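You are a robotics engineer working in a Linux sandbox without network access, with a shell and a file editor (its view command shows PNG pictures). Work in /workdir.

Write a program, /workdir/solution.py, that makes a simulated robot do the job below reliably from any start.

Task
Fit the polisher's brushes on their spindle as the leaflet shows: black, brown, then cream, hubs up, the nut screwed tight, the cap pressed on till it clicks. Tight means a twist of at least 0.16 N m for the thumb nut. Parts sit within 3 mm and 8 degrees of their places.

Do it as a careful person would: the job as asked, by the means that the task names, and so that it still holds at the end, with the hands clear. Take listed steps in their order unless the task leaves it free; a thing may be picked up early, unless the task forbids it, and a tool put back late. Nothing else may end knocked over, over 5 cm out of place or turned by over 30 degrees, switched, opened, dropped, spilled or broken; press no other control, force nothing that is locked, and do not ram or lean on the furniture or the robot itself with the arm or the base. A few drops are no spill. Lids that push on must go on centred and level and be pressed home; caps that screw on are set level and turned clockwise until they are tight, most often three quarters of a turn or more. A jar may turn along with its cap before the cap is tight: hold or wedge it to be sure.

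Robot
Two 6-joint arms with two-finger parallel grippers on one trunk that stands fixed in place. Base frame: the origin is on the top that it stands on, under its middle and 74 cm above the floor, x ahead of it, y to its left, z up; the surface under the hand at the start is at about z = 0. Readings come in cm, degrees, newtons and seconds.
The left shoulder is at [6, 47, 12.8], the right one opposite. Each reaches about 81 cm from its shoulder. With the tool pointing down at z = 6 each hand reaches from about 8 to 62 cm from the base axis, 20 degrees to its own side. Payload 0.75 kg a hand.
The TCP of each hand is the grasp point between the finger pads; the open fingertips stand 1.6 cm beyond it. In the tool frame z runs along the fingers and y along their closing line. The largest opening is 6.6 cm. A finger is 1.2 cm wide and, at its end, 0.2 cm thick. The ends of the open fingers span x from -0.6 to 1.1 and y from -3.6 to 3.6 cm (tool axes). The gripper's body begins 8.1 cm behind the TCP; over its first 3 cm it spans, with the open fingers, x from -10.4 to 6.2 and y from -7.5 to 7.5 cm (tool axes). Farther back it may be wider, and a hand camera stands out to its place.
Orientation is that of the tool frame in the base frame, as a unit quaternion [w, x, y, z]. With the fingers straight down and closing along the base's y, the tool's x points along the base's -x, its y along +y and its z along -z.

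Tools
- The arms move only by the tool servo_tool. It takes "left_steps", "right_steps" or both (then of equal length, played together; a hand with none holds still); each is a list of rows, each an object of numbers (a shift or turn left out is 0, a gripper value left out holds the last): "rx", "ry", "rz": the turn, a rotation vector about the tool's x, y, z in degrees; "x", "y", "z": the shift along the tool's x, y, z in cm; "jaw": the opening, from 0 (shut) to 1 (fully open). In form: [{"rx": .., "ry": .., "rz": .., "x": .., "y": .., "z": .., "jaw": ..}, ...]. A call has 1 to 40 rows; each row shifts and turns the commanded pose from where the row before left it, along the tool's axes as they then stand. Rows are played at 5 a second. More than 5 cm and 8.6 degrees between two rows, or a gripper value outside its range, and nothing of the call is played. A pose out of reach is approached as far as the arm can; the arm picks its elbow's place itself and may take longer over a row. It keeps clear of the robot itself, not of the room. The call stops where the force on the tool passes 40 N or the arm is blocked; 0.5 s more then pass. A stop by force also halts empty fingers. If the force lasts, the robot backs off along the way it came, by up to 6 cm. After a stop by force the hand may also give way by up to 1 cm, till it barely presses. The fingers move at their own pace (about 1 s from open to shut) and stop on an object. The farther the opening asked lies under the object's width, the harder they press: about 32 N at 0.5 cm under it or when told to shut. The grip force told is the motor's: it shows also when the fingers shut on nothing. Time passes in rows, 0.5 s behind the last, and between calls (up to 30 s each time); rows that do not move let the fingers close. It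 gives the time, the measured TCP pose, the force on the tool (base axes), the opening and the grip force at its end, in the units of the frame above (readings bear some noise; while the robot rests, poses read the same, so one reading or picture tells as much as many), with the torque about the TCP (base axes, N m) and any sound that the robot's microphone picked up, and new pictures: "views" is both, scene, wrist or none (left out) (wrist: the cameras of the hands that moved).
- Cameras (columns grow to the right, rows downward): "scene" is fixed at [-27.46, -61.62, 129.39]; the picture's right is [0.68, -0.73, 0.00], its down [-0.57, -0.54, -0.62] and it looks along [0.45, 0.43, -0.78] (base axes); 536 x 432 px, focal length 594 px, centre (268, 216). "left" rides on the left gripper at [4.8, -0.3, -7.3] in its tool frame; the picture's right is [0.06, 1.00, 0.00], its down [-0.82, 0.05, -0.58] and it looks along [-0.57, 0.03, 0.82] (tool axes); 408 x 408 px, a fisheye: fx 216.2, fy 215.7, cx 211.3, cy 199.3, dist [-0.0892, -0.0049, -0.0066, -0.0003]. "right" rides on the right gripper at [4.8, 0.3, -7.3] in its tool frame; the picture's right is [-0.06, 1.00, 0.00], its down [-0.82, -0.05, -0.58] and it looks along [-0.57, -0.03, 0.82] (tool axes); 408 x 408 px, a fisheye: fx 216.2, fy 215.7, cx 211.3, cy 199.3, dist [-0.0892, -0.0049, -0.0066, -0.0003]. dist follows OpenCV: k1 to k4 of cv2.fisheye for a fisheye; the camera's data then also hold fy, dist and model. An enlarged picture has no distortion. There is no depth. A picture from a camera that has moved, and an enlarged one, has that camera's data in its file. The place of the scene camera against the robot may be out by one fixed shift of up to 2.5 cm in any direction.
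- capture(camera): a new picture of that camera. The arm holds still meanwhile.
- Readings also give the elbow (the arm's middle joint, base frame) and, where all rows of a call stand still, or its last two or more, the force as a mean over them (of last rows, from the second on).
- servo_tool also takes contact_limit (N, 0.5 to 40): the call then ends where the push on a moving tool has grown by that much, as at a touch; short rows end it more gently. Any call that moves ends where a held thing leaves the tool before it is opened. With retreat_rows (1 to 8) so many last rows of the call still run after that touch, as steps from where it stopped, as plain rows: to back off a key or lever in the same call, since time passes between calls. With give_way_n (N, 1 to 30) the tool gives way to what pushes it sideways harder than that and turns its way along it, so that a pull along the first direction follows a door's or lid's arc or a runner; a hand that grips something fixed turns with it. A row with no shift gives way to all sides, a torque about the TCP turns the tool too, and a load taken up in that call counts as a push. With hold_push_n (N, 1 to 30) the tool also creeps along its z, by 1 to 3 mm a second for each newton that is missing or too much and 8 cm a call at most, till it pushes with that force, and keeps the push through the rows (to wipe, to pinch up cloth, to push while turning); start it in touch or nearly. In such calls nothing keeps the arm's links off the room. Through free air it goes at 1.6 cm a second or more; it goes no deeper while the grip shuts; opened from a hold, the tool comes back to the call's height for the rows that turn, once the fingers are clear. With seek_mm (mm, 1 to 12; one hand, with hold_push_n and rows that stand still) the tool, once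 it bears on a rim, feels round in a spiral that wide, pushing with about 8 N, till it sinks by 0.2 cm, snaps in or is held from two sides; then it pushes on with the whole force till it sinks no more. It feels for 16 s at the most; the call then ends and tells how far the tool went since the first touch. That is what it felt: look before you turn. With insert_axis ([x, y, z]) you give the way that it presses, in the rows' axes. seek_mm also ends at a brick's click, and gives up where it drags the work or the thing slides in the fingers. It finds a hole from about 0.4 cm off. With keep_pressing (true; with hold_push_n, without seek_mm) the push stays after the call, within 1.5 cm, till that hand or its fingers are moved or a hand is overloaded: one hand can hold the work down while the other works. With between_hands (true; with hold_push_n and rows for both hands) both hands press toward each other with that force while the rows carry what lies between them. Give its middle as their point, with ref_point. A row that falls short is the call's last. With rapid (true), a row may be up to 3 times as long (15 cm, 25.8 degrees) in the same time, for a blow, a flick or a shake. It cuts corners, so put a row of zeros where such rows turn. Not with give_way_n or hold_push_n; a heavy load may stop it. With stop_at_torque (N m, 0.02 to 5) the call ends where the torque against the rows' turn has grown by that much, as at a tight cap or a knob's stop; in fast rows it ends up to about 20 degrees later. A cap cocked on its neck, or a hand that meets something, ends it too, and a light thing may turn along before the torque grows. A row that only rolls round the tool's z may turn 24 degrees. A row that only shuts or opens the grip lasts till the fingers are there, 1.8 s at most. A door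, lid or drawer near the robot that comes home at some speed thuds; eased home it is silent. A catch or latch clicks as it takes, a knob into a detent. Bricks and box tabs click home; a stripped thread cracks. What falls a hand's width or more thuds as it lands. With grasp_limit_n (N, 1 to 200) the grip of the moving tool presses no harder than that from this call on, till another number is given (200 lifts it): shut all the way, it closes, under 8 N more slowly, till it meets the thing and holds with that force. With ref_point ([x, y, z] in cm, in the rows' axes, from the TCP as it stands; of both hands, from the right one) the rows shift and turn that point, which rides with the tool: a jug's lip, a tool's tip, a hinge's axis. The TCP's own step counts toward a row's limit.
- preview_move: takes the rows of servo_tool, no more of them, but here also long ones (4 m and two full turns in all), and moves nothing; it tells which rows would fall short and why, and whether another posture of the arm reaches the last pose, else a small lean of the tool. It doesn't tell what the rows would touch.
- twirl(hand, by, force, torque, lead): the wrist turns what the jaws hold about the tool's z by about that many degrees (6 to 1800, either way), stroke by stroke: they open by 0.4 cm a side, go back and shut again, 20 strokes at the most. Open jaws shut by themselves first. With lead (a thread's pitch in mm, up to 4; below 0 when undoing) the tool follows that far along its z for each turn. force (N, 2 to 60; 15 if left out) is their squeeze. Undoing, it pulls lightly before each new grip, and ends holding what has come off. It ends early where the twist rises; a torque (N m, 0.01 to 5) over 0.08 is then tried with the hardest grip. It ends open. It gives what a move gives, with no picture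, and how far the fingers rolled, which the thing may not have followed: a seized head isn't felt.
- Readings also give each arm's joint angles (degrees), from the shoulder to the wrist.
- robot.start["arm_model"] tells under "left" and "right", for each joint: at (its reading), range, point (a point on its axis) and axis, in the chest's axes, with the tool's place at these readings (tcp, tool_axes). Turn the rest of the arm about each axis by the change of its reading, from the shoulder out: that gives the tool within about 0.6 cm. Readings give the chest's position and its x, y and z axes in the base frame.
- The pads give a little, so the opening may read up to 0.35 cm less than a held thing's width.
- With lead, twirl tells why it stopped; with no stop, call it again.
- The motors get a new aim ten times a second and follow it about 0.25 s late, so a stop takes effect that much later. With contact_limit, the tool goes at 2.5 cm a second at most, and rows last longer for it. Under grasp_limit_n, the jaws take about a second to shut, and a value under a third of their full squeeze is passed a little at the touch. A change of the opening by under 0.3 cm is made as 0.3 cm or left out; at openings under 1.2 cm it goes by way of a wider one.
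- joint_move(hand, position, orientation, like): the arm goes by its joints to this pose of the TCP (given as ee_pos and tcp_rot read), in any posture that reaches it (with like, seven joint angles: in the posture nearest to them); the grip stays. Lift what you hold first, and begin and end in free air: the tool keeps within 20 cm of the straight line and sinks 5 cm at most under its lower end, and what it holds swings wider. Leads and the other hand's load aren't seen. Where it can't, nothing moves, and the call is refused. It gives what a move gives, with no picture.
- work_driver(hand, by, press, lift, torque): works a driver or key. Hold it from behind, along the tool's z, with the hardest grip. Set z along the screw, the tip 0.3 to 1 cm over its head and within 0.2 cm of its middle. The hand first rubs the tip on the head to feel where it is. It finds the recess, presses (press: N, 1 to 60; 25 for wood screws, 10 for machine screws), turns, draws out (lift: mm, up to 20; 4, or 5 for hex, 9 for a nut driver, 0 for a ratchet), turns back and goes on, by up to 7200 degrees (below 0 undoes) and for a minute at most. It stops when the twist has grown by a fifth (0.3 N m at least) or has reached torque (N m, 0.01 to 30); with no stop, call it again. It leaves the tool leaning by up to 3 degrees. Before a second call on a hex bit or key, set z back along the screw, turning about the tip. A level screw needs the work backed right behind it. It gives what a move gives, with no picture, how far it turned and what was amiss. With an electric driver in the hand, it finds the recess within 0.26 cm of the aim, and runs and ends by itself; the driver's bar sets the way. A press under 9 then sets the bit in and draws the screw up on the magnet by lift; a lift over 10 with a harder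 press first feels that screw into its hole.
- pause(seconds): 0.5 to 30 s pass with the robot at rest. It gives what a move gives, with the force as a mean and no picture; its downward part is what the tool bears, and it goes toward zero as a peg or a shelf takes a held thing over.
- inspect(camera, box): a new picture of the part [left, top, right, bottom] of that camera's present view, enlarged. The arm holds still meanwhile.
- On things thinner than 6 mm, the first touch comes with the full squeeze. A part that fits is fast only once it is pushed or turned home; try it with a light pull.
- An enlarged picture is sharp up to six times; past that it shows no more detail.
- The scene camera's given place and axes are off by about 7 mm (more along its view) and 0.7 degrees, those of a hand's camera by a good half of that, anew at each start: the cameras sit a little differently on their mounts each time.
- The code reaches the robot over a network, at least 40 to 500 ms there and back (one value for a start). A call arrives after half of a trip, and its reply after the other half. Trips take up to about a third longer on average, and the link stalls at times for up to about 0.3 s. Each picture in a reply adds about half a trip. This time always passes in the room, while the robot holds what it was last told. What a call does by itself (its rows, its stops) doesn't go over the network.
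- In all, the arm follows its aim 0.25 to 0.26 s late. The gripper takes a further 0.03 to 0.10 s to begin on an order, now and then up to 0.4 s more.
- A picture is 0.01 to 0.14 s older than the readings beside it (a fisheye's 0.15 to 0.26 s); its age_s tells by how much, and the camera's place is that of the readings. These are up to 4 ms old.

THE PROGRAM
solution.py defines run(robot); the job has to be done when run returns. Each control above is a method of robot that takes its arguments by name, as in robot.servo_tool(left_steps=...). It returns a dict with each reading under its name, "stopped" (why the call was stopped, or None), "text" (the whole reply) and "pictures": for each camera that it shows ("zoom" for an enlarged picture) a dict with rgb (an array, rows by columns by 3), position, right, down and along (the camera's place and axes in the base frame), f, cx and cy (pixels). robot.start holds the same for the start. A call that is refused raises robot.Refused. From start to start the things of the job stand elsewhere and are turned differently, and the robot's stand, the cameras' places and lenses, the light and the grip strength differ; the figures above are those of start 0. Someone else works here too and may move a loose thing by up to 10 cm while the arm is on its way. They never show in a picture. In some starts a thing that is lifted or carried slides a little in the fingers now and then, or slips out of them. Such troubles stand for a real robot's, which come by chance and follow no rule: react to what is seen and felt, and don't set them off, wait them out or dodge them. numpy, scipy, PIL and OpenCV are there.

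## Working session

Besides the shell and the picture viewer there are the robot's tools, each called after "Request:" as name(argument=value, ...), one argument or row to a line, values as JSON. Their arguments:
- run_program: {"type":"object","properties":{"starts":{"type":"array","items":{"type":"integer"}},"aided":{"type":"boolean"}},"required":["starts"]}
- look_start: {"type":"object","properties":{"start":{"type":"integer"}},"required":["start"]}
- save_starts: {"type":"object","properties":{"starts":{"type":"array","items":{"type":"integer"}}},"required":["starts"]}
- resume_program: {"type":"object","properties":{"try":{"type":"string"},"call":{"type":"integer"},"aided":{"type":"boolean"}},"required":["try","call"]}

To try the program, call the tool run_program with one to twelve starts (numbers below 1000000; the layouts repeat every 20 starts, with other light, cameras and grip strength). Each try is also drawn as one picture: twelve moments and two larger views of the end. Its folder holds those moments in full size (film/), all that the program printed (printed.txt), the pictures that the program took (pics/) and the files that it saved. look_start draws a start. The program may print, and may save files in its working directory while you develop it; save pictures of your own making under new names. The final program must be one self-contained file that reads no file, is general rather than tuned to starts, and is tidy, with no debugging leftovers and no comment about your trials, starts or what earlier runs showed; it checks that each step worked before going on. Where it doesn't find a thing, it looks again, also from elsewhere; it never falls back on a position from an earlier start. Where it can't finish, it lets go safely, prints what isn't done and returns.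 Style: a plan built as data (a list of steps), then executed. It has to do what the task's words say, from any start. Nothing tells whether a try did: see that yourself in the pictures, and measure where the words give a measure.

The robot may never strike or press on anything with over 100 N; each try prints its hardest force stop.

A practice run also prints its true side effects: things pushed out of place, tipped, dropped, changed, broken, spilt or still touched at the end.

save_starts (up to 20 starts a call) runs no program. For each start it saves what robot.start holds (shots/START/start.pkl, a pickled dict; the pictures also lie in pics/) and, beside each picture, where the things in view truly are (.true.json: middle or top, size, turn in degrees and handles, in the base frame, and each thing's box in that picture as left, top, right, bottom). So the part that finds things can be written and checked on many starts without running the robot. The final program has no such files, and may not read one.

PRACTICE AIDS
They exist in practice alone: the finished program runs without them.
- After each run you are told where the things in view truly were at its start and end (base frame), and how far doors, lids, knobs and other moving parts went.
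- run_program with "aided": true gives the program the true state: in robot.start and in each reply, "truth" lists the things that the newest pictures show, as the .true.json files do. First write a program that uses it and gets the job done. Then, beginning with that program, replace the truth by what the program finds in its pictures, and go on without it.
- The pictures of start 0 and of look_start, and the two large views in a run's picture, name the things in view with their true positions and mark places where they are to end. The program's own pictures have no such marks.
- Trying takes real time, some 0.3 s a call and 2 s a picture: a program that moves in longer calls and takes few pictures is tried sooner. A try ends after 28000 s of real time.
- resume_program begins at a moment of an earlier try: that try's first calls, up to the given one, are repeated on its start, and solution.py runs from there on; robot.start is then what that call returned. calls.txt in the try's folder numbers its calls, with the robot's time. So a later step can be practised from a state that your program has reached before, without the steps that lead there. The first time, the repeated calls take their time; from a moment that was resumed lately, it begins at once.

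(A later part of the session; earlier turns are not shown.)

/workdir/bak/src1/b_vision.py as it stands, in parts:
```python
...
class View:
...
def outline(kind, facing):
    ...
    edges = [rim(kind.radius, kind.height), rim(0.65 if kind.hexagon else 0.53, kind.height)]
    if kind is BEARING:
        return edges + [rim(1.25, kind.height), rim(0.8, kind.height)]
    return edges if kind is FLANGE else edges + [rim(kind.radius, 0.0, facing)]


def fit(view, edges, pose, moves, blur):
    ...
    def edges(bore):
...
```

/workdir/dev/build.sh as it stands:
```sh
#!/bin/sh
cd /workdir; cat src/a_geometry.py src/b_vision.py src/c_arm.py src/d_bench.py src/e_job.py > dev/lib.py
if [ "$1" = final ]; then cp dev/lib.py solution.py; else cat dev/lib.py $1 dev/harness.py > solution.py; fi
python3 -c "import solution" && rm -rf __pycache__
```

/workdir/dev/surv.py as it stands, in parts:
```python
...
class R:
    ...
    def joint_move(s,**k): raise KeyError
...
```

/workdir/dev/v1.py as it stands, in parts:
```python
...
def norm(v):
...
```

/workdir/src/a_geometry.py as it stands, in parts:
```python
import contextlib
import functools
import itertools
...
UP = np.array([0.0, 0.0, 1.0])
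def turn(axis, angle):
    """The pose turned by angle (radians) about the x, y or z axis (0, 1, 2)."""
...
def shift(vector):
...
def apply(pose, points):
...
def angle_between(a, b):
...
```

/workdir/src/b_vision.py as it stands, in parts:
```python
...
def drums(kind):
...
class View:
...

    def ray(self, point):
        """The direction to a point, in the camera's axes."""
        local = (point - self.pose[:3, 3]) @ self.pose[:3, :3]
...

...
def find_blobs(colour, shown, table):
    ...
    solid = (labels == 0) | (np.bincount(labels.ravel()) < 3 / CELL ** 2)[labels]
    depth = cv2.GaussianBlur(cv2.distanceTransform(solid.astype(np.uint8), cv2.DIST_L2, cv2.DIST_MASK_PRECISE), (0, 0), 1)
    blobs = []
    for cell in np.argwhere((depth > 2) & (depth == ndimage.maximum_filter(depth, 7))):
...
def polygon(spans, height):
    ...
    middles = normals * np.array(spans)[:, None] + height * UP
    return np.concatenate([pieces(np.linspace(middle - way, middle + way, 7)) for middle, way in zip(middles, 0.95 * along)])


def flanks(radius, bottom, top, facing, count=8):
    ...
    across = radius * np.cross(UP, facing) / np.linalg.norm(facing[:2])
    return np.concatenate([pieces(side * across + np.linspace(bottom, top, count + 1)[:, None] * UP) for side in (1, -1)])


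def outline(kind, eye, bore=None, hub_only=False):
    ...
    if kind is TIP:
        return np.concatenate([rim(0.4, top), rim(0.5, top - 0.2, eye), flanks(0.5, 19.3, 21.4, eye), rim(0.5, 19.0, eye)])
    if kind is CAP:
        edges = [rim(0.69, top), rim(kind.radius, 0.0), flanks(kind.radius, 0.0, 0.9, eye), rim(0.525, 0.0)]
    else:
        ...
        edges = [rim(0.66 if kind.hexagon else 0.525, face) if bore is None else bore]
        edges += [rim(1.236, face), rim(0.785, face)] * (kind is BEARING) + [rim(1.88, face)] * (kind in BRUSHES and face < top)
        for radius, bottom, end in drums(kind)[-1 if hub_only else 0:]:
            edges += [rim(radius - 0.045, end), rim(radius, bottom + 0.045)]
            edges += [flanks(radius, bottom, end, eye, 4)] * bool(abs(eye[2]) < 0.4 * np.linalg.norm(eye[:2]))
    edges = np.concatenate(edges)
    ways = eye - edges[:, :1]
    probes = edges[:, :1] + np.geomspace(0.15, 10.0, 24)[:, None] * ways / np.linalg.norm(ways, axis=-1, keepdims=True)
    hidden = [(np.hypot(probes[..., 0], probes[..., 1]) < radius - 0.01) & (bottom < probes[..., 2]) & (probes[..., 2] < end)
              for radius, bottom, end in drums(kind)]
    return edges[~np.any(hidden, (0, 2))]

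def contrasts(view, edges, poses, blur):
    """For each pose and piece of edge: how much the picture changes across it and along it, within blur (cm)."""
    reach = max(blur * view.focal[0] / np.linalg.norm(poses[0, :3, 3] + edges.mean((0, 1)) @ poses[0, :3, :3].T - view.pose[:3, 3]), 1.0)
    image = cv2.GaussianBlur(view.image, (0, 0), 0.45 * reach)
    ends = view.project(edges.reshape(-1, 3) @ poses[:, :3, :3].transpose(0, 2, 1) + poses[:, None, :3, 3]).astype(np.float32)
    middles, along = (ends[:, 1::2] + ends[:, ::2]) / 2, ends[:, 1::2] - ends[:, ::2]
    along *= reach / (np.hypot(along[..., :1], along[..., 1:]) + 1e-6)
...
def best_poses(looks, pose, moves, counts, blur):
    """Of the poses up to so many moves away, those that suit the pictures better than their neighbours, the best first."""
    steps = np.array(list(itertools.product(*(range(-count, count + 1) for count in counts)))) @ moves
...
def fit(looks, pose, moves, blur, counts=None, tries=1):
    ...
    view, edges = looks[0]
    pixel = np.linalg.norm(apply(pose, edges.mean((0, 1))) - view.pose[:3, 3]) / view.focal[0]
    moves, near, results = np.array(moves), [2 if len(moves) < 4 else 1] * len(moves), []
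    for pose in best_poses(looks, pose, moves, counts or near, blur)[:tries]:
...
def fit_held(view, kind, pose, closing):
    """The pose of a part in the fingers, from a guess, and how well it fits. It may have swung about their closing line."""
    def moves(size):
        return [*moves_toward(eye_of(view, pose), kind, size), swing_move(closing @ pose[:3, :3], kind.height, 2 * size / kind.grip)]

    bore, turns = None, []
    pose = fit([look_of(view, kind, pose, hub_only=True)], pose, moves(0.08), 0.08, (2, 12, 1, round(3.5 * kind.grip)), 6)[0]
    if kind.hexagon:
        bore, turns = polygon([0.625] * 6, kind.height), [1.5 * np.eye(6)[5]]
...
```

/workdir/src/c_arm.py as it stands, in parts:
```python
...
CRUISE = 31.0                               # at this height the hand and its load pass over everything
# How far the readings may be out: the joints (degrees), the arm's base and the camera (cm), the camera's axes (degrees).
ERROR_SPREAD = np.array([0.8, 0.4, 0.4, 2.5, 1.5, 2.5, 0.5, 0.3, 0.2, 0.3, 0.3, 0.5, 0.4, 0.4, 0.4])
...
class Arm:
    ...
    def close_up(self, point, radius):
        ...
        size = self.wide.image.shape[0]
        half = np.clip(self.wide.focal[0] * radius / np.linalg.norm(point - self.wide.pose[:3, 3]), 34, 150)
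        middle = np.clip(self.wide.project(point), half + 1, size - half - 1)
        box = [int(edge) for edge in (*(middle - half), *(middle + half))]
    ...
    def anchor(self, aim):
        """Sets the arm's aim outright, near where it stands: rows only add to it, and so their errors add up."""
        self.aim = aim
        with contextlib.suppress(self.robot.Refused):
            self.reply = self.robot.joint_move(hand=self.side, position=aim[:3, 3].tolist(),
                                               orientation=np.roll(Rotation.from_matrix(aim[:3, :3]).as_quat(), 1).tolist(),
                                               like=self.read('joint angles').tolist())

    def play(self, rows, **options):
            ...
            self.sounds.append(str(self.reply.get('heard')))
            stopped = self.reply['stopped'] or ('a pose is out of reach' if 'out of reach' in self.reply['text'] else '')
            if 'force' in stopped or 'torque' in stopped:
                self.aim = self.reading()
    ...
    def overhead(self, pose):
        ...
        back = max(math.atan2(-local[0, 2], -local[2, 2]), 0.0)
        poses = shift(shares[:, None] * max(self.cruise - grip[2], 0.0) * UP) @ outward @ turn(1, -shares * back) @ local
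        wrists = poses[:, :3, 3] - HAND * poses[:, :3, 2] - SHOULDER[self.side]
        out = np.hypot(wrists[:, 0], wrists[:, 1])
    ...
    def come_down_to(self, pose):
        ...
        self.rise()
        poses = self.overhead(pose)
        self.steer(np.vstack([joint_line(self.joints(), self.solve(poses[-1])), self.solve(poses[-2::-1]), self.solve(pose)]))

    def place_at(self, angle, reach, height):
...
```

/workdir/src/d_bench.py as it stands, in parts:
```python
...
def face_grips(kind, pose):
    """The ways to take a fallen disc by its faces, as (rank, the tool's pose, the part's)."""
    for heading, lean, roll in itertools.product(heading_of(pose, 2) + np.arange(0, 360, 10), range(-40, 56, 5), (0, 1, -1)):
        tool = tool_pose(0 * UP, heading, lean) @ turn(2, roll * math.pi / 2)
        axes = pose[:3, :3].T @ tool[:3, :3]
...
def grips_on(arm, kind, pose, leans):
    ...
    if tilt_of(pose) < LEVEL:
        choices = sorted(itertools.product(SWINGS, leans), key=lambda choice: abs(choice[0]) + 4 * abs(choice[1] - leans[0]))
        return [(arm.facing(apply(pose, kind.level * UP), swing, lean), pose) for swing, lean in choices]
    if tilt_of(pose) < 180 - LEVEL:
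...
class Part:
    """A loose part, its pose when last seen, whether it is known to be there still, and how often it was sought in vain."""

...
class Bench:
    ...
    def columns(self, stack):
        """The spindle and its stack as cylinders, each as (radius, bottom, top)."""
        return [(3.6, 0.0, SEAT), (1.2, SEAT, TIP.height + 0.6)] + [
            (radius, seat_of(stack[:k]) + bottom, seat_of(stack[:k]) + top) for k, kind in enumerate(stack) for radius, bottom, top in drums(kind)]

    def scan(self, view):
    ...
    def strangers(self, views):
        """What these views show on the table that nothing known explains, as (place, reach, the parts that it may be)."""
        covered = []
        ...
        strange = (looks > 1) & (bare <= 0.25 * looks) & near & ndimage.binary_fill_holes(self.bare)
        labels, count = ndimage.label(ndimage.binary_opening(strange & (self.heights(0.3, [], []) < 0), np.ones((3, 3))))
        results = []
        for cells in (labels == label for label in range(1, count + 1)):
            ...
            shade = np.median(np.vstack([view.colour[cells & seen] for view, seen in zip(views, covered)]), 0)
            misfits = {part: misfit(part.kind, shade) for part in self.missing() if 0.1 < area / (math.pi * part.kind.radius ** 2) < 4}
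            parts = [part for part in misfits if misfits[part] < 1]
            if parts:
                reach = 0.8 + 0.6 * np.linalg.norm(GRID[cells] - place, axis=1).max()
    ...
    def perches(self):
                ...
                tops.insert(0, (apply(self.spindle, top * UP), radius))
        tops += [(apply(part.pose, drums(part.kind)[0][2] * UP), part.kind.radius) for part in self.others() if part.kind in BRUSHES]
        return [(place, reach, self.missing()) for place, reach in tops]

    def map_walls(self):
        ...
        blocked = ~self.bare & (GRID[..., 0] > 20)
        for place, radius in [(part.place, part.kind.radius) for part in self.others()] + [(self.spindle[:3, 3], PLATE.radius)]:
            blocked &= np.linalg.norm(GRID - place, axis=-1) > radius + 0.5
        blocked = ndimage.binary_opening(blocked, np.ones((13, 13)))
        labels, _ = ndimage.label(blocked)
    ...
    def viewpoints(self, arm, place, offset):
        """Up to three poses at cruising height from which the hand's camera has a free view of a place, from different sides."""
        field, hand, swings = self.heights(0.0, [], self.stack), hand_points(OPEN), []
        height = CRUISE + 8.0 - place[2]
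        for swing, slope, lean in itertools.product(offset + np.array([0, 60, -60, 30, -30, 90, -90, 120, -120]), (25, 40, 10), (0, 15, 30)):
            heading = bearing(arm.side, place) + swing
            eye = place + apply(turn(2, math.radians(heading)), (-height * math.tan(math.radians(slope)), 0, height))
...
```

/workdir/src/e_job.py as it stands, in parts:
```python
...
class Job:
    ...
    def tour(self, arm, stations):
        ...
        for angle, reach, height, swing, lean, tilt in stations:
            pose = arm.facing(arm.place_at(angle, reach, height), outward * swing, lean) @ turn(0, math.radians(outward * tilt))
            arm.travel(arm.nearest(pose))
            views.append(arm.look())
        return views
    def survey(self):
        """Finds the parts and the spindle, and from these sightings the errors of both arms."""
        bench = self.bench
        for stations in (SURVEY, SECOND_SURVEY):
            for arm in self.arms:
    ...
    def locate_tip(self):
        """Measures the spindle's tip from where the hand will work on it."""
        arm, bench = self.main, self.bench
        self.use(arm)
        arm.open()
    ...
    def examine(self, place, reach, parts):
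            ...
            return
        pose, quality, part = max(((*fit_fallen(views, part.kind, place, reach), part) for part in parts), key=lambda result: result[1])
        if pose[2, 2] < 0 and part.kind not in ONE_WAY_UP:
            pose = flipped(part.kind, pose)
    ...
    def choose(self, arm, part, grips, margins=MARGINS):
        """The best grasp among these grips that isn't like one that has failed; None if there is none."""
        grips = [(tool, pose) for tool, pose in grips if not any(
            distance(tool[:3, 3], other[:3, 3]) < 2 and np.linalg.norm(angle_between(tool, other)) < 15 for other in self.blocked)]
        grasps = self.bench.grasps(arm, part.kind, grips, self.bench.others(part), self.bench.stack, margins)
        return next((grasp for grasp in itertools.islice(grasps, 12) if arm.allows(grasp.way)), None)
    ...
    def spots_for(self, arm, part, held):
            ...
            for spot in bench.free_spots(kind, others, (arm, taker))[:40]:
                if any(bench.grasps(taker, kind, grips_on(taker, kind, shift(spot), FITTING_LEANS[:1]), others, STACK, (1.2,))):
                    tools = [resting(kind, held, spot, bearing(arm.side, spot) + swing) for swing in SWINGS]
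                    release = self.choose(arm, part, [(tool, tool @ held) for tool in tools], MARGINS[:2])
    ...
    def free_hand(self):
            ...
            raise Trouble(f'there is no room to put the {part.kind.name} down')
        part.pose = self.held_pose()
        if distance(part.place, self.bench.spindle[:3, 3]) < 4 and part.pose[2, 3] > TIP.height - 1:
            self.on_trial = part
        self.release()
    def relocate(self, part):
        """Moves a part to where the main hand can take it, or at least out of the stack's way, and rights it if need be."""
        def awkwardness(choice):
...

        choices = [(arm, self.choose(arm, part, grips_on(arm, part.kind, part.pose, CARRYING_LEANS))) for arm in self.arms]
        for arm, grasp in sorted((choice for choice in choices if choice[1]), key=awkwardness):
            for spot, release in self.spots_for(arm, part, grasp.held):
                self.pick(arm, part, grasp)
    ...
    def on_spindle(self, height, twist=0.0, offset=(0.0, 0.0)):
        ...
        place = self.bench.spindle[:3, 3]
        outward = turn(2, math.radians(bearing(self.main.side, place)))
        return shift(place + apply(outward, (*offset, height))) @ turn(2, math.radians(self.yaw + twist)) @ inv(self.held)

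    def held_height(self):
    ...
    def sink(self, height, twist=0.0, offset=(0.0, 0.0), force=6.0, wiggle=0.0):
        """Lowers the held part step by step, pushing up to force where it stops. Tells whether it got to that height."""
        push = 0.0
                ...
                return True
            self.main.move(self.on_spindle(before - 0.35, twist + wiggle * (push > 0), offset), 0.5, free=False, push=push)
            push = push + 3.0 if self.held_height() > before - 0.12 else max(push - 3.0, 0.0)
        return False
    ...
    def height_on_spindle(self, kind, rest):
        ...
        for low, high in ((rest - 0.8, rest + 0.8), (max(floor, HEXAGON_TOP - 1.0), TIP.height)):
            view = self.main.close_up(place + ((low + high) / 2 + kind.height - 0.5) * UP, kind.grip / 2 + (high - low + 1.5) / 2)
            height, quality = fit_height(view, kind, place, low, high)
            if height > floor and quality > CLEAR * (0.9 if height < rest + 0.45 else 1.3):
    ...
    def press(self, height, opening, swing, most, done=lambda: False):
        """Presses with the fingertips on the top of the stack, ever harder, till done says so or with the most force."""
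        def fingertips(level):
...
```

```bash
cd /workdir && cat > dev/tidy1.py <<'E'
import re
def edit(path, pairs):
    s=open(path).read()
    for a,b in pairs:
        assert s.count(a)==1,(path,a,s.count(a))
        s=s.replace(a,b)
    open(path,'w').write(s)
edit('src/a_geometry.py',[
("import contextlib\n", '''"""Fits the polisher's brushes on their spindle, screws the thumb nut tight and presses the cap on.

The hand cameras survey the table, which also gives the errors of the arms' readings. Each part is then looked at
closely, taken, measured in the fingers, felt onto the spindle and checked there. PLAN, at the end, lists the steps.
"""
import contextlib
'''),
])
edit('src/b_vision.py',[
("""    depth = cv2.GaussianBlur(cv2.distanceTransform(solid.astype(np.uint8), cv2.DIST_L2, cv2.DIST_MASK_PRECISE), (0, 0), 1)
""","""    depth = cv2.distanceTransform(solid.astype(np.uint8), cv2.DIST_L2, cv2.DIST_MASK_PRECISE)
    depth = cv2.GaussianBlur(depth, (0, 0), 1)
"""),
("""    return np.concatenate([pieces(np.linspace(middle - way, middle + way, 7)) for middle, way in zip(middles, 0.95 * along)])
""","""    return np.concatenate([pieces(np.linspace(middle - way, middle + way, 7))
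                           for middle, way in zip(middles, 0.95 * along)])
"""),
("""    return np.concatenate([pieces(side * across + np.linspace(bottom, top, count + 1)[:, None] * UP) for side in (1, -1)])
""","""    axis = np.linspace(bottom, top, count + 1)[:, None] * UP
    return np.concatenate([pieces(axis + across), pieces(axis - across)])
"""),
("""        return np.concatenate([rim(0.4, top), rim(0.5, top - 0.2, eye), flanks(0.5, 19.3, 21.4, eye), rim(0.5, 19.0, eye)])
""","""        return np.concatenate([rim(0.4, top), rim(0.5, top - 0.2, eye), flanks(0.5, 19.3, 21.4, eye),
                               rim(0.5, 19.0, eye)])
"""),
("""        edges += [rim(1.236, face), rim(0.785, face)] * (kind is BEARING) + [rim(1.88, face)] * (kind in BRUSHES and face < top)
""","""        if kind is BEARING:
            edges += [rim(1.236, face), rim(0.785, face)]
        if kind in BRUSHES and face < top:
            edges += [rim(1.88, face)]
"""),
("""            edges += [flanks(radius, bottom, end, eye, 4)] * bool(abs(eye[2]) < 0.4 * np.linalg.norm(eye[:2]))
""","""            if abs(eye[2]) < 0.4 * np.linalg.norm(eye[:2]):
                edges += [flanks(radius, bottom, end, eye, 4)]
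"""),
("""    hidden = [(np.hypot(probes[..., 0], probes[..., 1]) < radius - 0.01) & (bottom < probes[..., 2]) & (probes[..., 2] < end)
              for radius, bottom, end in drums(kind)]
""","""    out, up = np.hypot(probes[..., 0], probes[..., 1]), probes[..., 2]
    hidden = [(out < radius - 0.01) & (bottom < up) & (up < end) for radius, bottom, end in drums(kind)]
"""),
("""    reach = max(blur * view.focal[0] / np.linalg.norm(poses[0, :3, 3] + edges.mean((0, 1)) @ poses[0, :3, :3].T - view.pose[:3, 3]), 1.0)
""","""    reach = max(blur / view.pixel_size(apply(poses[0], edges.mean((0, 1)))), 1.0)
"""),
("""    ends = view.project(edges.reshape(-1, 3) @ poses[:, :3, :3].transpose(0, 2, 1) + poses[:, None, :3, 3]).astype(np.float32)
""","""    ends = edges.reshape(-1, 3) @ poses[:, :3, :3].transpose(0, 2, 1) + poses[:, None, :3, 3]
    ends = view.project(ends).astype(np.float32)
"""),
("""    pixel = np.linalg.norm(apply(pose, edges.mean((0, 1))) - view.pose[:3, 3]) / view.focal[0]
""","""    pixel = view.pixel_size(apply(pose, edges.mean((0, 1))))
"""),
("""    def ray(self, point):
""","""    def pixel_size(self, point):
        return np.linalg.norm(point - self.pose[:3, 3]) / self.focal[0]

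    def ray(self, point):
"""),
('"""Of the poses up to so many moves away, those that suit the pictures better than their neighbours, the best first."""',
 '"""Of the poses up to so many moves away, those that suit the pictures better than their neighbours, best first."""'),
('"""The pose of a part in the fingers, from a guess, and how well it fits. It may have swung about their closing line."""',
 '"""The pose of a part in the fingers, which may have swung about their closing line, and how well it fits."""'),
("""        return [*moves_toward(eye_of(view, pose), kind, size), swing_move(closing @ pose[:3, :3], kind.height, 2 * size / kind.grip)]
""","""        swing = swing_move(closing @ pose[:3, :3], kind.height, 2 * size / kind.grip)
        return [*moves_toward(eye_of(view, pose), kind, size), swing]
"""),
("""    bore, turns = None, []
    pose = fit([look_of(view, kind, pose, hub_only=True)], pose, moves(0.08), 0.08, (2, 12, 1, round(3.5 * kind.grip)), 6)[0]
""","""    bore, turns, counts = None, [], (2, 12, 1, round(3.5 * kind.grip))
    pose = fit([look_of(view, kind, pose, hub_only=True)], pose, moves(0.08), 0.08, counts, 6)[0]
"""),
])
edit('src/c_arm.py',[
("# How far the readings may be out: the joints (degrees), the arm's base and the camera (cm), the camera's axes (degrees).",
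 "# How far the readings may be out: the joints (degrees), the arm's base and the camera (cm), its axes (degrees)."),
("""        half = np.clip(self.wide.focal[0] * radius / np.linalg.norm(point - self.wide.pose[:3, 3]), 34, 150)
""","""        half = np.clip(radius / self.wide.pixel_size(point), 34, 150)
"""),
("""        self.aim = aim
        with contextlib.suppress(self.robot.Refused):
            self.reply = self.robot.joint_move(hand=self.side, position=aim[:3, 3].tolist(),
                                               orientation=np.roll(Rotation.from_matrix(aim[:3, :3]).as_quat(), 1).tolist(),
                                               like=self.read('joint angles').tolist())
""","""        self.aim, orientation = aim, np.roll(Rotation.from_matrix(aim[:3, :3]).as_quat(), 1).tolist()
        with contextlib.suppress(self.robot.Refused):
            self.reply = self.robot.joint_move(hand=self.side, position=aim[:3, 3].tolist(), orientation=orientation,
                                               like=self.read('joint angles').tolist())
"""),
("""            stopped = self.reply['stopped'] or ('a pose is out of reach' if 'out of reach' in self.reply['text'] else '')
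""","""            fell_short = 'a pose is out of reach' if 'out of reach' in self.reply['text'] else ''
            stopped = self.reply['stopped'] or fell_short
"""),
("""        poses = shift(shares[:, None] * max(self.cruise - grip[2], 0.0) * UP) @ outward @ turn(1, -shares * back) @ local
""","""        climb = max(self.cruise - grip[2], 0.0)
        poses = shift(shares[:, None] * climb * UP) @ outward @ turn(1, -shares * back) @ local
"""),
("""        poses = self.overhead(pose)
        self.steer(np.vstack([joint_line(self.joints(), self.solve(poses[-1])), self.solve(poses[-2::-1]), self.solve(pose)]))
""","""        descent = self.solve(np.array([*self.overhead(pose)[::-1], pose]))
        self.steer(np.vstack([joint_line(self.joints(), descent[0]), descent[1:]]))
"""),
])
edit('src/d_bench.py',[
("""    for heading, lean, roll in itertools.product(heading_of(pose, 2) + np.arange(0, 360, 10), range(-40, 56, 5), (0, 1, -1)):
""","""    headings = heading_of(pose, 2) + np.arange(0, 360, 10)
    for heading, lean, roll in itertools.product(headings, range(-40, 56, 5), (0, 1, -1)):
"""),
("""        choices = sorted(itertools.product(SWINGS, leans), key=lambda choice: abs(choice[0]) + 4 * abs(choice[1] - leans[0]))
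""","""        choices = sorted(itertools.product(SWINGS, leans), key=lambda pair: abs(pair[0]) + 4 * abs(pair[1] - leans[0]))
"""),
('"""A loose part, its pose when last seen, whether it is known to be there still, and how often it was sought in vain."""',
 '"""A loose part: its pose when last seen, whether it is there still, and how often it was sought in vain."""'),
("""        return [(3.6, 0.0, SEAT), (1.2, SEAT, TIP.height + 0.6)] + [
            (radius, seat_of(stack[:k]) + bottom, seat_of(stack[:k]) + top) for k, kind in enumerate(stack) for radius, bottom, top in drums(kind)]
""","""        columns = [(3.6, 0.0, SEAT), (1.2, SEAT, TIP.height + 0.6)]
        for index, kind in enumerate(stack):
            seat = seat_of(stack[:index])
            columns += [(radius, seat + bottom, seat + top) for radius, bottom, top in drums(kind)]
        return columns
"""),
('"""What these views show on the table that nothing known explains, as (place, reach, the parts that it may be)."""',
 '"""What these views show on the table that nothing known explains, as (place, reach, the parts it may be)."""'),
("""        labels, count = ndimage.label(ndimage.binary_opening(strange & (self.heights(0.3, [], []) < 0), np.ones((3, 3))))
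""","""        strange = ndimage.binary_opening(strange & (self.heights(0.3, [], []) < 0), np.ones((3, 3)))
        labels, count = ndimage.label(strange)
"""),
("""            misfits = {part: misfit(part.kind, shade) for part in self.missing() if 0.1 < area / (math.pi * part.kind.radius ** 2) < 4}
""","""            misfits = {part: misfit(part.kind, shade) for part in self.missing()
                       if 0.1 < area / (math.pi * part.kind.radius ** 2) < 4}
"""),
("""        tops += [(apply(part.pose, drums(part.kind)[0][2] * UP), part.kind.radius) for part in self.others() if part.kind in BRUSHES]
""","""        tops += [(apply(part.pose, drums(part.kind)[0][2] * UP), part.kind.radius)
                 for part in self.others() if part.kind in BRUSHES]
"""),
("""        for place, radius in [(part.place, part.kind.radius) for part in self.others()] + [(self.spindle[:3, 3], PLATE.radius)]:
            blocked &= np.linalg.norm(GRID - place, axis=-1) > radius + 0.5
""","""        for place, kind in [(part.place, part.kind) for part in self.others()] + [(self.spindle[:3, 3], PLATE)]:
            blocked &= np.linalg.norm(GRID - place, axis=-1) > kind.radius + 0.5
"""),
('"""Up to three poses at cruising height from which the hand\'s camera has a free view of a place, from different sides."""',
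 '"""Up to three poses at cruising height that give the hand\'s camera a free view of a place, from all round."""'),
("""        height = CRUISE + 8.0 - place[2]
        for swing, slope, lean in itertools.product(offset + np.array([0, 60, -60, 30, -30, 90, -90, 120, -120]), (25, 40, 10), (0, 15, 30)):
""","""        height, sides = CRUISE + 8.0 - place[2], offset + np.array([0, 60, -60, 30, -30, 90, -90, 120, -120])
        for swing, slope, lean in itertools.product(sides, (25, 40, 10), (0, 15, 30)):
"""),
])
edit('src/e_job.py',[
("""            pose = arm.facing(arm.place_at(angle, reach, height), outward * swing, lean) @ turn(0, math.radians(outward * tilt))
            arm.travel(arm.nearest(pose))
""","""            pose = arm.facing(arm.place_at(angle, reach, height), outward * swing, lean)
            arm.travel(arm.nearest(pose @ turn(0, math.radians(outward * tilt))))
"""),
("""        pose, quality, part = max(((*fit_fallen(views, part.kind, place, reach), part) for part in parts), key=lambda result: result[1])
""","""        fits = [(*fit_fallen(views, part.kind, place, reach), part) for part in parts]
        pose, quality, part = max(fits, key=lambda result: result[1])
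"""),
("""        grips = [(tool, pose) for tool, pose in grips if not any(
            distance(tool[:3, 3], other[:3, 3]) < 2 and np.linalg.norm(angle_between(tool, other)) < 15 for other in self.blocked)]
""","""        def has_failed(tool):
            return any(distance(tool[:3, 3], other[:3, 3]) < 2 and np.linalg.norm(angle_between(tool, other)) < 15
                       for other in self.blocked)

        grips = [(tool, pose) for tool, pose in grips if not has_failed(tool)]
"""),
("""                if any(bench.grasps(taker, kind, grips_on(taker, kind, shift(spot), FITTING_LEANS[:1]), others, STACK, (1.2,))):
""","""                grips = grips_on(taker, kind, shift(spot), FITTING_LEANS[:1])
                if any(bench.grasps(taker, kind, grips, others, STACK, (1.2,))):
"""),
('"""Moves a part to where the main hand can take it, or at least out of the stack\'s way, and rights it if need be."""',
 '"""Moves a part to where the main hand can take it, or at least out of the stack\'s way, and rights it."""'),
("""        choices = [(arm, self.choose(arm, part, grips_on(arm, part.kind, part.pose, CARRYING_LEANS))) for arm in self.arms]
""","""        choices = [(arm, self.choose(arm, part, grips_on(arm, part.kind, part.pose, CARRYING_LEANS)))
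                   for arm in self.arms]
"""),
("""        outward = turn(2, math.radians(bearing(self.main.side, place)))
        return shift(place + apply(outward, (*offset, height))) @ turn(2, math.radians(self.yaw + twist)) @ inv(self.held)
""","""        foot = place + apply(turn(2, math.radians(bearing(self.main.side, place))), (*offset, height))
        return shift(foot) @ turn(2, math.radians(self.yaw + twist)) @ inv(self.held)
"""),
("""        pose = self.held_pose()
        return distance(pose[:3, 3], self.bench.spindle[:3, 3]) < 0.5 and pose[2, 3] < TIP.height - 0.35 and pose[2, 2] > 0.97
""","""        axis, foot = self.held_pose()[:3, 2:].T
        return distance(foot, self.bench.spindle[:3, 3]) < 0.5 and foot[2] < TIP.height - 0.35 and axis[2] > 0.97
"""),
('"""Lowers the held part step by step, pushing up to force where it stops. Tells whether it got to that height."""',
 '"""Lowers the held part step by step, pushing up to force where it stops. Tells whether it got that low."""'),
("""            self.main.move(self.on_spindle(before - 0.35, twist + wiggle * (push > 0), offset), 0.5, free=False, push=push)
""","""            lower = self.on_spindle(before - 0.35, twist + wiggle * (push > 0), offset)
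            self.main.move(lower, 0.5, free=False, push=push)
"""),
("""            view = self.main.close_up(place + ((low + high) / 2 + kind.height - 0.5) * UP, kind.grip / 2 + (high - low + 1.5) / 2)
""","""            middle = place + ((low + high) / 2 + kind.height - 0.5) * UP
            view = self.main.close_up(middle, (kind.grip + high - low + 1.5) / 2)
"""),
('"""Presses with the fingertips on the top of the stack, ever harder, till done says so or with the most force."""',
 '"""Presses with the fingertips on the top of the stack, ever harder, till done says so or up to most (N)."""'),
("""        arm, bench = self.main, self.bench
        rest, height = RESTS""","""        bench = self.bench
        rest, height = RESTS"""),
])
E
python3 dev/tidy1.py && sh dev/build.sh final && awk 'length>120{print FILENAME":"FNR": "$0}' src/*.py; grep -n -B3 '^# -----' solution.py | cat -A | cut -c1-90
```

```text
16-from scipy.optimize import least_squares$
17-from scipy.spatial.transform import Rotation$
18-$
19:# ---------------------------------------------------------------- geometry$
--$
138-$
139-$
140-$
141:# ---------------------------------------------------------------- the parts$
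--$
161-SEAT = 3.0              # the height at which the stack begins$
162-HEXAGON_TOP = 17.9      # where the shaft's six-sided length ends$
163-$
164:# ---------------------------------------------------------------- pictures$
--$
284-    return blobs$
285-$
286-$
287:# ---------------------------------------------------------------- fitting outlines to
--$
482-    leaning = [refined(pose, [*blur * np.eye(6)[:3], *swings], (2, 2, 2, 3, 3)) for po
483-    return max([results[0]] + [(pose, quality - 0.05) for pose, quality in leaning], k
484-$
485:# ---------------------------------------------------------------- an arm$
--$
686-    def holds(self, width):$
687-        return -0.45 < self.read('gripper_width') - width < 0.2 and self.read('gripper
688-$
689:# ---------------------------------------------------------------- the bench$
--$
1042-        order = np.argsort(-score)$
1043-        return places[order[(room[order] > 1.2) & (reach[:, order].max(0) < 66)]]$
1044-$
1045:# ---------------------------------------------------------------- the job$
```

```bash
cd /workdir && python3 - <<'E'
import glob
for f in sorted(glob.glob('src/*.py')):
    s=open(f).read().strip('\n')+'\n'
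    if not f.endswith('a_geometry.py'): s='\n\n'+s
    open(f,'w').write(s)
E
sh dev/build.sh && grep -n -B3 '^# -----' dev/lib.py | cut -c1-70 | head -40; OMP_NUM_THREADS=1 timeout 500 python3 dev/surv2.py "[0,1]" 2>&1 | tail -8
```

```text
16-from scipy.optimize import least_squares
17-from scipy.spatial.transform import Rotation
18-
19:# ---------------------------------------------------------------- 
--
137-    return np.array([np.cross(pose[:3, axis], place - pose[:3, 3])
138-
139-
140:# ----------------------------------------------------------------
--
160-SEAT = 3.0              # the height at which the stack begins
161-HEXAGON_TOP = 17.9      # where the shaft's six-sided length ends
162-
163:# ----------------------------------------------------------------
--
283-    return blobs
284-
285-
286:# ----------------------------------------------------------------
--
482-    return max([results[0]] + [(pose, quality - 0.05) for pose, qu
483-
484-
485:# ----------------------------------------------------------------
--
687-        return -0.45 < self.read('gripper_width') - width < 0.2 an
688-
689-
690:# ----------------------------------------------------------------
--
1044-        return places[order[(room[order] > 1.2) & (reach[:, order
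1045-
1046-
1047:# ---------------------------------------------------------------
survey: not ok [] second [] sightings 135 false 3 wrong groups []
false missing []
all 20 lost 0 first 20 rank>3 0 mean n 1.1 []
3 38 lost 0 first 36 rank>3 0 mean n 1.1 []
```

Request:
run_program(
  starts=[112,113,114,115,116,117,118,119,120,121,122,123],
  aided=true,
)

```text
start 112: the program ran to its end; ended at 1296 s after 690 calls; force stops 0; side effects: none; picture: runs/035_start112/film.png
truly, at the start (base frame, cm): brush flange middle [48.9, 1.3, 0.5], turned 157.0 degrees; wheel brush middle [58.2, 22.8, 1.8], turned -103.0 degrees; spacer ring middle [28.8, 6.3, 0.6], turned -178.0 degrees; wheel brush middle [50.0, -11.8, 1.8], turned 119.0 degrees; spacer ring middle [9.2, -10.6, 0.6], turned 81.0 degrees; wheel brush middle [54.4, 41.0, 1.8], turned 38.0 degrees; brush flange middle [27.9, -18.5, 0.5], turned -31.0 degrees; ball bearing middle [38.0, 16.0, 0.5], turned -100.0 degrees; thumb nut middle [21.1, 9.6, 0.7], turned -168.0 degrees; end cap middle [30.4, 21.5, 0.8], turned -114.0 degrees
truly, at the end (base frame, cm): wheel brush middle [35.8, 6.0, 5.7], turned -150.0 degrees; spacer ring middle [35.8, 6.0, 8.1], turned 150.0 degrees; wheel brush middle [35.8, 6.0, 10.5], turned 92.0 degrees; spacer ring middle [35.8, 6.0, 12.9], turned 152.0 degrees; wheel brush middle [35.8, 6.0, 15.3], turned -28.0 degrees; brush flange middle [35.8, 6.0, 17.5], turned -30.0 degrees; ball bearing middle [35.8, 6.1, 18.4], turned -61.0 degrees; thumb nut middle [35.8, 6.0, 19.7], turned 163.0 degrees; end cap middle [35.8, 6.0, 21.6], turned -105.0 degrees
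97 Mishap: the black brush is not in the fingers.
686 All steps are done.
cpu 40 calls 690

start 113: the program ran to its end; ended at 1085 s after 721 calls; force stops 0; side effects: none; picture: runs/035_start113/film.png
truly, at the start (base frame, cm): brush flange middle [42.6, -0.2, 0.5], turned -53.0 degrees; wheel brush middle [43.2, 16.4, 1.8], turned -74.0 degrees; spacer ring middle [30.3, 37.1, 0.6], turned -7.0 degrees; wheel brush middle [36.0, -27.8, 1.8], turned -83.0 degrees; spacer ring middle [22.2, -5.1, 0.6], turned 3.0 degrees; wheel brush middle [47.9, 36.6, 1.8], turned -21.0 degrees; brush flange middle [29.6, -9.8, 0.5], turned -53.0 degrees; ball bearing middle [14.9, -12.1, 0.5], turned -126.0 degrees; thumb nut middle [7.7, -5.1, 0.7], turned -103.0 degrees; end cap middle [28.3, -2.2, 0.8], turned 177.0 degrees; leaflet middle [63.8, -29.9, 13.3], turned -83.0 degrees
truly, at the end (base frame, cm): wheel brush middle [30.8, 6.0, 5.7], turned -87.0 degrees; wheel brush middle [30.8, 6.0, 10.5], turned 30.0 degrees; spacer ring middle [30.8, 6.0, 8.1], turned 29.0 degrees; wheel brush middle [30.8, 6.0, 15.3], turned -88.0 degrees; brush flange middle [30.8, 6.0, 17.5], turned -88.0 degrees; ball bearing middle [30.8, 6.0, 18.4], turned -83.0 degrees; thumb nut middle [30.8, 6.0, 19.7], turned 10.0 degrees; end cap middle [30.8, 6.0, 21.6], turned -162.0 degrees
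264 Mishap: the fingers did not get down round the spacer.
717 All steps are done.
cpu 38 calls 721

start 114: the program ran to its end; ended at 1057 s after 726 calls; force stops 0; side effects: none; picture: runs/035_start114/film.png
truly, at the start (base frame, cm): brush flange middle [35.9, 33.7, 0.5], turned 86.0 degrees; wheel brush middle [45.7, 14.4, 1.8], turned 126.0 degrees; spacer ring middle [45.3, 1.8, 0.6], turned 171.0 degrees; wheel brush middle [46.7, -7.5, 1.8], turned 81.0 degrees; spacer ring middle [32.2, -22.4, 0.6], turned 153.0 degrees; wheel brush middle [36.8, 48.1, 1.8], turned -100.0 degrees; brush flange middle [34.9, -7.4, 0.5], turned -107.0 degrees; ball bearing middle [18.5, -5.4, 0.5], turned 78.0 degrees; thumb nut middle [29.4, 9.1, 0.7], turned -8.0 degrees; end cap middle [19.7, 34.3, 0.8], turned 99.0 degrees
truly, at the end (base frame, cm): brush flange middle [35.8, 6.0, 17.5], turned 91.0 degrees; wheel brush middle [35.8, 6.0, 5.7], turned 90.0 degrees; wheel brush middle [35.8, 6.0, 10.5], turned 90.0 degrees; wheel brush middle [35.8, 6.0, 15.3], turned -151.0 degrees; ball bearing middle [35.8, 6.0, 18.4], turned 106.0 degrees; thumb nut middle [35.8, 6.0, 19.7], turned -69.0 degrees; end cap middle [35.8, 6.0, 21.6], turned 106.0 degrees
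614 Mishap: a pose is out of reach.
722 All steps are done.
cpu 37 calls 726

start 115: the program ran to its end; ended at 1129 s after 686 calls; force stops 1, the hardest at 40 N; side effects: none; picture: runs/035_start115/film.png
truly, at the start (base frame, cm): brush flange middle [17.2, 19.4, 0.5], turned -100.0 degrees; wheel brush middle [33.3, 36.4, 1.8], turned -117.0 degrees; spacer ring middle [20.3, 46.7, 0.6], turned -7.0 degrees; wheel brush middle [0.8, 13.9, 1.8], turned 71.0 degrees; spacer ring middle [30.0, -21.2, 0.6], turned 85.0 degrees; wheel brush middle [30.8, 63.2, 1.8], turned -57.0 degrees; brush flange middle [31.7, -1.4, 0.5], turned 92.0 degrees; ball bearing middle [35.8, 12.3, 0.5], turned -125.0 degrees; thumb nut middle [5.3, -9.1, 0.7], turned 95.0 degrees; end cap middle [37.6, 25.3, 0.8], turned 42.0 degrees
truly, at the end (base frame, cm): wheel brush middle [25.8, 21.0, 5.7], turned -150.0 degrees; wheel brush middle [25.8, 21.0, 10.5], turned 150.0 degrees; spacer ring middle [25.8, 21.0, 12.9], turned 93.0 degrees; wheel brush middle [25.8, 21.0, 15.3], turned -150.0 degrees; brush flange middle [25.8, 21.0, 17.5], turned 90.0 degrees; ball bearing middle [25.8, 21.0, 18.4], turned -39.0 degrees; thumb nut middle [25.8, 21.0, 19.7], turned -139.0 degrees; end cap middle [25.8, 21.0, 21.6], turned 80.0 degrees
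221 Mishap: stopped in row 1 (left hand): the force on the tool passed its limit at 40 N (the readings are from after the stop); the commanded pose is now the measured one.
682 All steps are done.
cpu 34 calls 686

start 116: the program ran to its end; ended at 1054 s after 648 calls; force stops 0; side effects: none; picture: runs/035_start116/film.png
truly, at the start (base frame, cm): brush flange middle [15.5, -2.3, 0.5], turned -147.0 degrees; wheel brush middle [40.5, 9.8, 1.8], turned 52.0 degrees; spacer ring middle [32.9, 31.1, 0.6], turned -67.0 degrees; wheel brush middle [44.8, -32.4, 1.8], turned 131.0 degrees; spacer ring middle [39.5, -18.4, 0.6], turned -159.0 degrees; wheel brush middle [45.3, 26.4, 1.8], turned 125.0 degrees; brush flange middle [43.8, -49.5, 0.5], turned 36.0 degrees; ball bearing middle [28.1, -14.5, 0.5], turned 164.0 degrees; thumb nut middle [43.4, -8.5, 0.7], turned -74.0 degrees; end cap middle [34.3, -19.4, 0.8], turned 30.0 degrees
truly, at the end (base frame, cm): wheel brush middle [35.8, -9.0, 5.7], turned 30.0 degrees; spacer ring middle [35.8, -9.0, 12.9], turned -89.0 degrees; wheel brush middle [35.8, -9.0, 10.5], turned 150.0 degrees; spacer ring middle [35.8, -9.0, 8.1], turned 151.0 degrees; wheel brush middle [35.8, -9.0, 15.3], turned 28.0 degrees; brush flange middle [35.8, -9.0, 17.5], turned 90.0 degrees; ball bearing middle [35.8, -9.0, 18.4], turned -177.0 degrees; thumb nut middle [35.8, -9.0, 19.7], turned 6.0 degrees; end cap middle [35.8, -9.0, 21.6], turned 64.0 degrees
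644 All steps are done.
cpu 34 calls 648

start 117: the program ran to its end; ended at 1379 s after 710 calls; force stops 0; side effects: none; picture: runs/035_start117/film.png
truly, at the start (base frame, cm): brush flange middle [18.4, -0.5, 0.5], turned -21.0 degrees; wheel brush middle [47.7, 21.5, 1.8], turned -140.0 degrees; spacer ring middle [31.2, 14.6, 0.6], turned 11.0 degrees; wheel brush middle [20.9, -26.8, 1.8], turned -170.0 degrees; spacer ring middle [27.0, -8.7, 0.6], turned 123.0 degrees; wheel brush middle [35.6, 38.0, 1.8], turned 148.0 degrees; brush flange middle [43.3, 3.5, 0.5], turned 171.0 degrees; ball bearing middle [29.1, -39.5, 0.5], turned -50.0 degrees; thumb nut middle [25.5, -16.5, 0.7], turned -38.0 degrees; end cap middle [11.5, 12.5, 0.8], turned -77.0 degrees; leaflet middle [55.0, -25.7, 13.3], turned -80.0 degrees
truly, at the end (base frame, cm): brush flange middle [30.8, 1.0, 17.5], turned 30.0 degrees; wheel brush middle [30.8, 1.0, 5.7], turned -150.0 degrees; wheel brush middle [30.8, 1.0, 10.5], turned -152.0 degrees; wheel brush middle [30.8, 1.0, 15.3], turned 91.0 degrees; ball bearing middle [30.8, 1.0, 18.4], turned 103.0 degrees; thumb nut middle [30.8, 1.0, 19.7], turned -33.0 degrees; end cap middle [30.8, 1.0, 21.6], turned -47.0 degrees
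88 Mishap: the flange is not in the fingers.
706 All steps are done.
cpu 38 calls 710

start 118: the program ran to its end; ended at 1316 s after 741 calls; force stops 0; side effects: none; picture: runs/035_start118/film.png
truly, at the start (base frame, cm): brush flange middle [13.4, 4.9, 0.5], turned -68.0 degrees; wheel brush middle [45.9, 7.4, 1.8], turned 24.0 degrees; spacer ring middle [17.3, 12.8, 0.6], turned 73.0 degrees; wheel brush middle [58.4, -6.5, 1.8], turned 4.0 degrees; spacer ring middle [37.8, -11.5, 0.6], turned 164.0 degrees; wheel brush middle [61.8, 13.7, 1.8], turned 30.0 degrees; brush flange middle [29.8, -19.8, 0.5], turned 92.0 degrees; ball bearing middle [34.2, 9.3, 0.5], turned 7.0 degrees; thumb nut middle [26.0, 23.6, 0.7], turned 66.0 degrees; end cap middle [27.3, 4.1, 0.8], turned 120.0 degrees; leaflet middle [61.6, -36.2, 13.3], turned -100.0 degrees
truly, at the end (base frame, cm): brush flange middle [35.8, 1.0, 17.5], turned -30.0 degrees; wheel brush middle [35.8, 1.0, 5.7], turned 30.0 degrees; wheel brush middle [35.8, 1.0, 10.5], turned -29.0 degrees; wheel brush middle [35.8, 1.0, 15.3], turned 30.0 degrees; ball bearing middle [35.8, 1.0, 18.4], turned 50.0 degrees; thumb nut middle [35.8, 1.0, 19.7], turned 79.0 degrees; end cap middle [35.8, 1.0, 21.6], turned 143.0 degrees; leaflet middle [61.6, -36.2, 13.3], turned -100.0 degrees
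737 All steps are done.
cpu 52 calls 741

start 119: the program ran to its end; ended at 2176 s after 1202 calls; force stops 0; side effects: none; picture: runs/035_start119/film.png
truly, at the start (base frame, cm): brush flange middle [17.7, 3.1, 0.5], turned -146.0 degrees; wheel brush middle [55.6, 4.2, 1.8], turned 8.0 degrees; spacer ring middle [28.1, 30.8, 0.6], turned -106.0 degrees; wheel brush middle [39.5, -11.7, 1.8], turned -130.0 degrees; spacer ring middle [14.6, -7.8, 0.6], turned 157.0 degrees; wheel brush middle [46.2, 29.3, 1.8], turned -152.0 degrees; brush flange middle [24.5, -29.3, 0.5], turned -158.0 degrees; ball bearing middle [44.0, -32.2, 0.5], turned 46.0 degrees; thumb nut middle [29.5, 7.4, 0.7], turned 136.0 degrees; end cap middle [29.3, 13.2, 0.8], turned 55.0 degrees; leaflet middle [61.3, -32.8, 13.3], turned -90.0 degrees
truly, at the end (base frame, cm): wheel brush middle [35.8, 1.0, 5.7], turned -30.0 degrees; wheel brush middle [35.8, 1.0, 10.5], turned -148.0 degrees; wheel brush middle [35.8, 1.0, 15.3], turned 151.0 degrees; brush flange middle [35.8, 1.0, 17.5], turned -91.0 degrees; ball bearing middle [35.8, 1.0, 18.4], turned 52.0 degrees; thumb nut middle [35.8, 1.0, 19.6], turned 77.0 degrees; end cap middle [29.3, 13.2, 0.8], turned 55.0 degrees; leaflet middle [61.3, -32.8, 13.3], turned -90.0 degrees
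397 Mishap: the bearing is not in the fingers.
534 Mishap: stopped in row 5 (left hand): the held thing left the tool; the commanded pose is now the measured one.
619 Mishap: the thumb nut is not in its place.
898 Mishap: the thumb nut was seen neither on the spindle nor on the table.
1162 Mishap: the thumb nut was seen neither on the spindle nor on the table.
1166 Mishap: a pose is out of reach.
1170 Mishap: a pose is out of reach.
1174 Mishap: a pose is out of reach.
1178 Mishap: a pose is out of reach.
1178 Not done: set the thumb nut on; screw the thumb nut tight; set the cap on; press the cap till it clicks.
1181 Mishap: a pose is out of reach.
1184 Mishap: a pose is out of reach.
1187 Mishap: a pose is out of reach.
1189 Mishap: a pose is out of reach.
1191 Mishap: a pose is out of reach.
1193 Mishap: a pose is out of reach.
1195 Mishap: a pose is out of reach.
1197 Mishap: a pose is out of reach.
cpu 153 calls 1197

start 120: the program ran to its end; ended at 1361 s after 746 calls; force stops 1, the hardest at 44 N; side effects: none; picture: runs/035_start120/film.png
truly, at the start (base frame, cm): brush flange middle [15.5, 7.2, 0.5], turned 165.0 degrees; wheel brush middle [54.2, 12.6, 1.8], turned -71.0 degrees; spacer ring middle [43.5, 22.8, 0.6], turned 107.0 degrees; wheel brush middle [41.7, -16.9, 1.8], turned -144.0 degrees; spacer ring middle [54.2, -2.3, 0.6], turned 39.0 degrees; wheel brush middle [39.8, 37.0, 1.8], turned -168.0 degrees; brush flange middle [44.8, -29.4, 0.5], turned 19.0 degrees; ball bearing middle [16.0, -2.0, 0.5], turned 19.0 degrees; thumb nut middle [25.8, 21.1, 0.7], turned -137.0 degrees; end cap middle [29.6, 1.4, 0.8], turned 84.0 degrees
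truly, at the end (base frame, cm): wheel brush middle [35.8, 1.0, 5.7], turned -90.0 degrees; spacer ring middle [35.8, 1.0, 12.9], turned 90.0 degrees; wheel brush middle [35.8, 1.0, 10.5], turned -150.0 degrees; spacer ring middle [35.8, 1.0, 8.1], turned 30.0 degrees; wheel brush middle [35.8, 1.0, 15.3], turned 150.0 degrees; brush flange middle [35.8, 1.0, 17.5], turned 88.0 degrees; ball bearing middle [35.8, 1.0, 18.4], turned 38.0 degrees; thumb nut middle [35.8, 1.0, 19.7], turned 174.0 degrees; end cap middle [35.8, 1.0, 21.6], turned 33.0 degrees
742 All steps are done.
cpu 32 calls 746

start 121: the program ran to its end; ended at 1712 s after 997 calls; force stops 0; side effects: bs flange1 on the floor; picture: runs/035_start121/film.png
truly, at the start (base frame, cm): brush flange middle [35.0, 24.8, 0.5], turned -35.0 degrees; wheel brush middle [20.7, 1.1, 1.8], turned -9.0 degrees; spacer ring middle [46.5, 4.0, 0.6], turned 164.0 degrees; wheel brush middle [26.1, -20.8, 1.8], turned 38.0 degrees; spacer ring middle [13.3, -14.2, 0.6], turned -119.0 degrees; wheel brush middle [15.2, 24.1, 1.8], turned 117.0 degrees; brush flange middle [38.4, -1.8, 0.5], turned -52.0 degrees; ball bearing middle [48.9, -1.7, 0.5], turned -22.0 degrees; thumb nut middle [43.3, -13.6, 0.7], turned -146.0 degrees; end cap middle [36.7, 5.7, 0.8], turned -14.0 degrees
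truly, at the end (base frame, cm): wheel brush middle [30.8, 1.0, 5.7], turned 30.0 degrees; wheel brush middle [30.8, 1.0, 10.5], turned 31.0 degrees; spacer ring middle [30.8, 1.0, 12.9], turned -90.0 degrees; wheel brush middle [30.8, 1.0, 15.3], turned 149.0 degrees; ball bearing middle [48.9, -1.7, 0.5], turned -22.0 degrees; thumb nut middle [43.3, -13.6, 0.7], turned -146.0 degrees; end cap middle [32.2, 15.8, 0.8], turned 115.0 degrees
97 Mishap: stopped in row 17 (left hand): the held thing left the tool; the commanded pose is now the measured one.
294 Mishap: stopped in row 5 (left hand): the held thing left the tool; the commanded pose is now the measured one.
660 Mishap: the brown brush lies askew in the fingers.
993 Mishap: the flange was not found.
993 Mishap: the flange was not found.
993 Mishap: the flange was not found.
993 Mishap: the flange was not found.
993 Mishap: the flange was not found.
993 Mishap: the flange was not found.
993 Mishap: the flange was not found.
993 Mishap: the flange was not found.
993 Not done: fit the upper flange; fit the bearing; press the bearing home; set the thumb nut on; screw the thumb nut tight; set the cap on; press the cap till it clicks.
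cpu 169 calls 997

start 122: the program ran to its end; ended at 1271 s after 829 calls; force stops 0; side effects: none; picture: runs/035_start122/film.png
truly, at the start (base frame, cm): brush flange middle [26.3, 30.9, 0.5], turned -127.0 degrees; wheel brush middle [44.8, 30.7, 1.8], turned -104.0 degrees; spacer ring middle [23.8, 6.4, 0.6], turned 144.0 degrees; wheel brush middle [28.9, -18.0, 1.8], turned 11.0 degrees; spacer ring middle [47.1, 8.4, 0.6], turned -34.0 degrees; wheel brush middle [14.2, 20.8, 1.8], turned 88.0 degrees; brush flange middle [46.9, -35.7, 0.5], turned -14.0 degrees; ball bearing middle [25.9, -8.1, 0.5], turned 90.0 degrees; thumb nut middle [39.8, -9.0, 0.7], turned 102.0 degrees; end cap middle [46.2, -2.4, 0.8], turned 42.0 degrees
truly, at the end (base frame, cm): wheel brush middle [35.8, 1.0, 5.7], turned -150.0 degrees; spacer ring middle [35.8, 1.0, 8.1], turned 148.0 degrees; wheel brush middle [35.8, 1.0, 10.5], turned 32.0 degrees; spacer ring middle [35.8, 1.0, 12.9], turned -29.0 degrees; wheel brush middle [35.8, 1.0, 15.3], turned 90.0 degrees; brush flange middle [35.8, 1.0, 17.5], turned 89.0 degrees; ball bearing middle [35.8, 1.0, 18.4], turned 72.0 degrees; thumb nut middle [35.8, 1.0, 19.7], turned -39.0 degrees; end cap middle [35.8, 1.0, 21.6], turned 75.0 degrees
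156 Mishap: stopped in row 4 (left hand): the held thing left the tool; the commanded pose is now the measured one.
416 Mishap: stopped in row 4 (left hand): the held thing left the tool; the commanded pose is now the measured one.
558 Mishap: stopped in row 6 (left hand): the held thing left the tool; the commanded pose is now the measured one.
825 All steps are done.
cpu 50 calls 829

start 123: the program ran to its end; ended at 1213 s after 713 calls; force stops 0; side effects: none; picture: runs/035_start123/film.png
truly, at the start (base frame, cm): brush flange middle [14.9, 29.2, 0.5], turned -46.0 degrees; wheel brush middle [43.6, 30.5, 1.8], turned 117.0 degrees; spacer ring middle [31.0, 33.2, 0.6], turned -11.0 degrees; wheel brush middle [50.3, 3.3, 1.8], turned -52.0 degrees; spacer ring middle [30.6, -30.9, 0.6], turned -26.0 degrees; wheel brush middle [10.2, 14.8, 1.8], turned -65.0 degrees; brush flange middle [32.9, -2.1, 0.5], turned 15.0 degrees; ball bearing middle [28.3, 8.9, 0.5], turned 3.0 degrees; thumb nut middle [18.6, -6.0, 0.7], turned -41.0 degrees; end cap middle [23.6, 2.3, 0.8], turned 179.0 degrees
truly, at the end (base frame, cm): brush flange middle [35.8, 11.0, 17.5], turned -92.0 degrees; wheel brush middle [35.8, 11.0, 5.7], turned 90.0 degrees; spacer ring middle [35.8, 11.0, 8.1], turned -31.0 degrees; wheel brush middle [35.8, 11.0, 10.5], turned -31.0 degrees; spacer ring middle [35.8, 11.0, 12.9], turned 30.0 degrees; wheel brush middle [35.8, 11.0, 15.3], turned -31.0 degrees; ball bearing middle [35.8, 11.0, 18.4], turned 75.0 degrees; thumb nut middle [35.8, 11.0, 19.7], turned -12.0 degrees; end cap middle [35.8, 11.0, 21.6], turned -159.0 degrees
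72 Mishap: stopped in row 8 (left hand): the held thing left the tool; the commanded pose is now the measured one.
709 All steps are done.
cpu 38 calls 713
```

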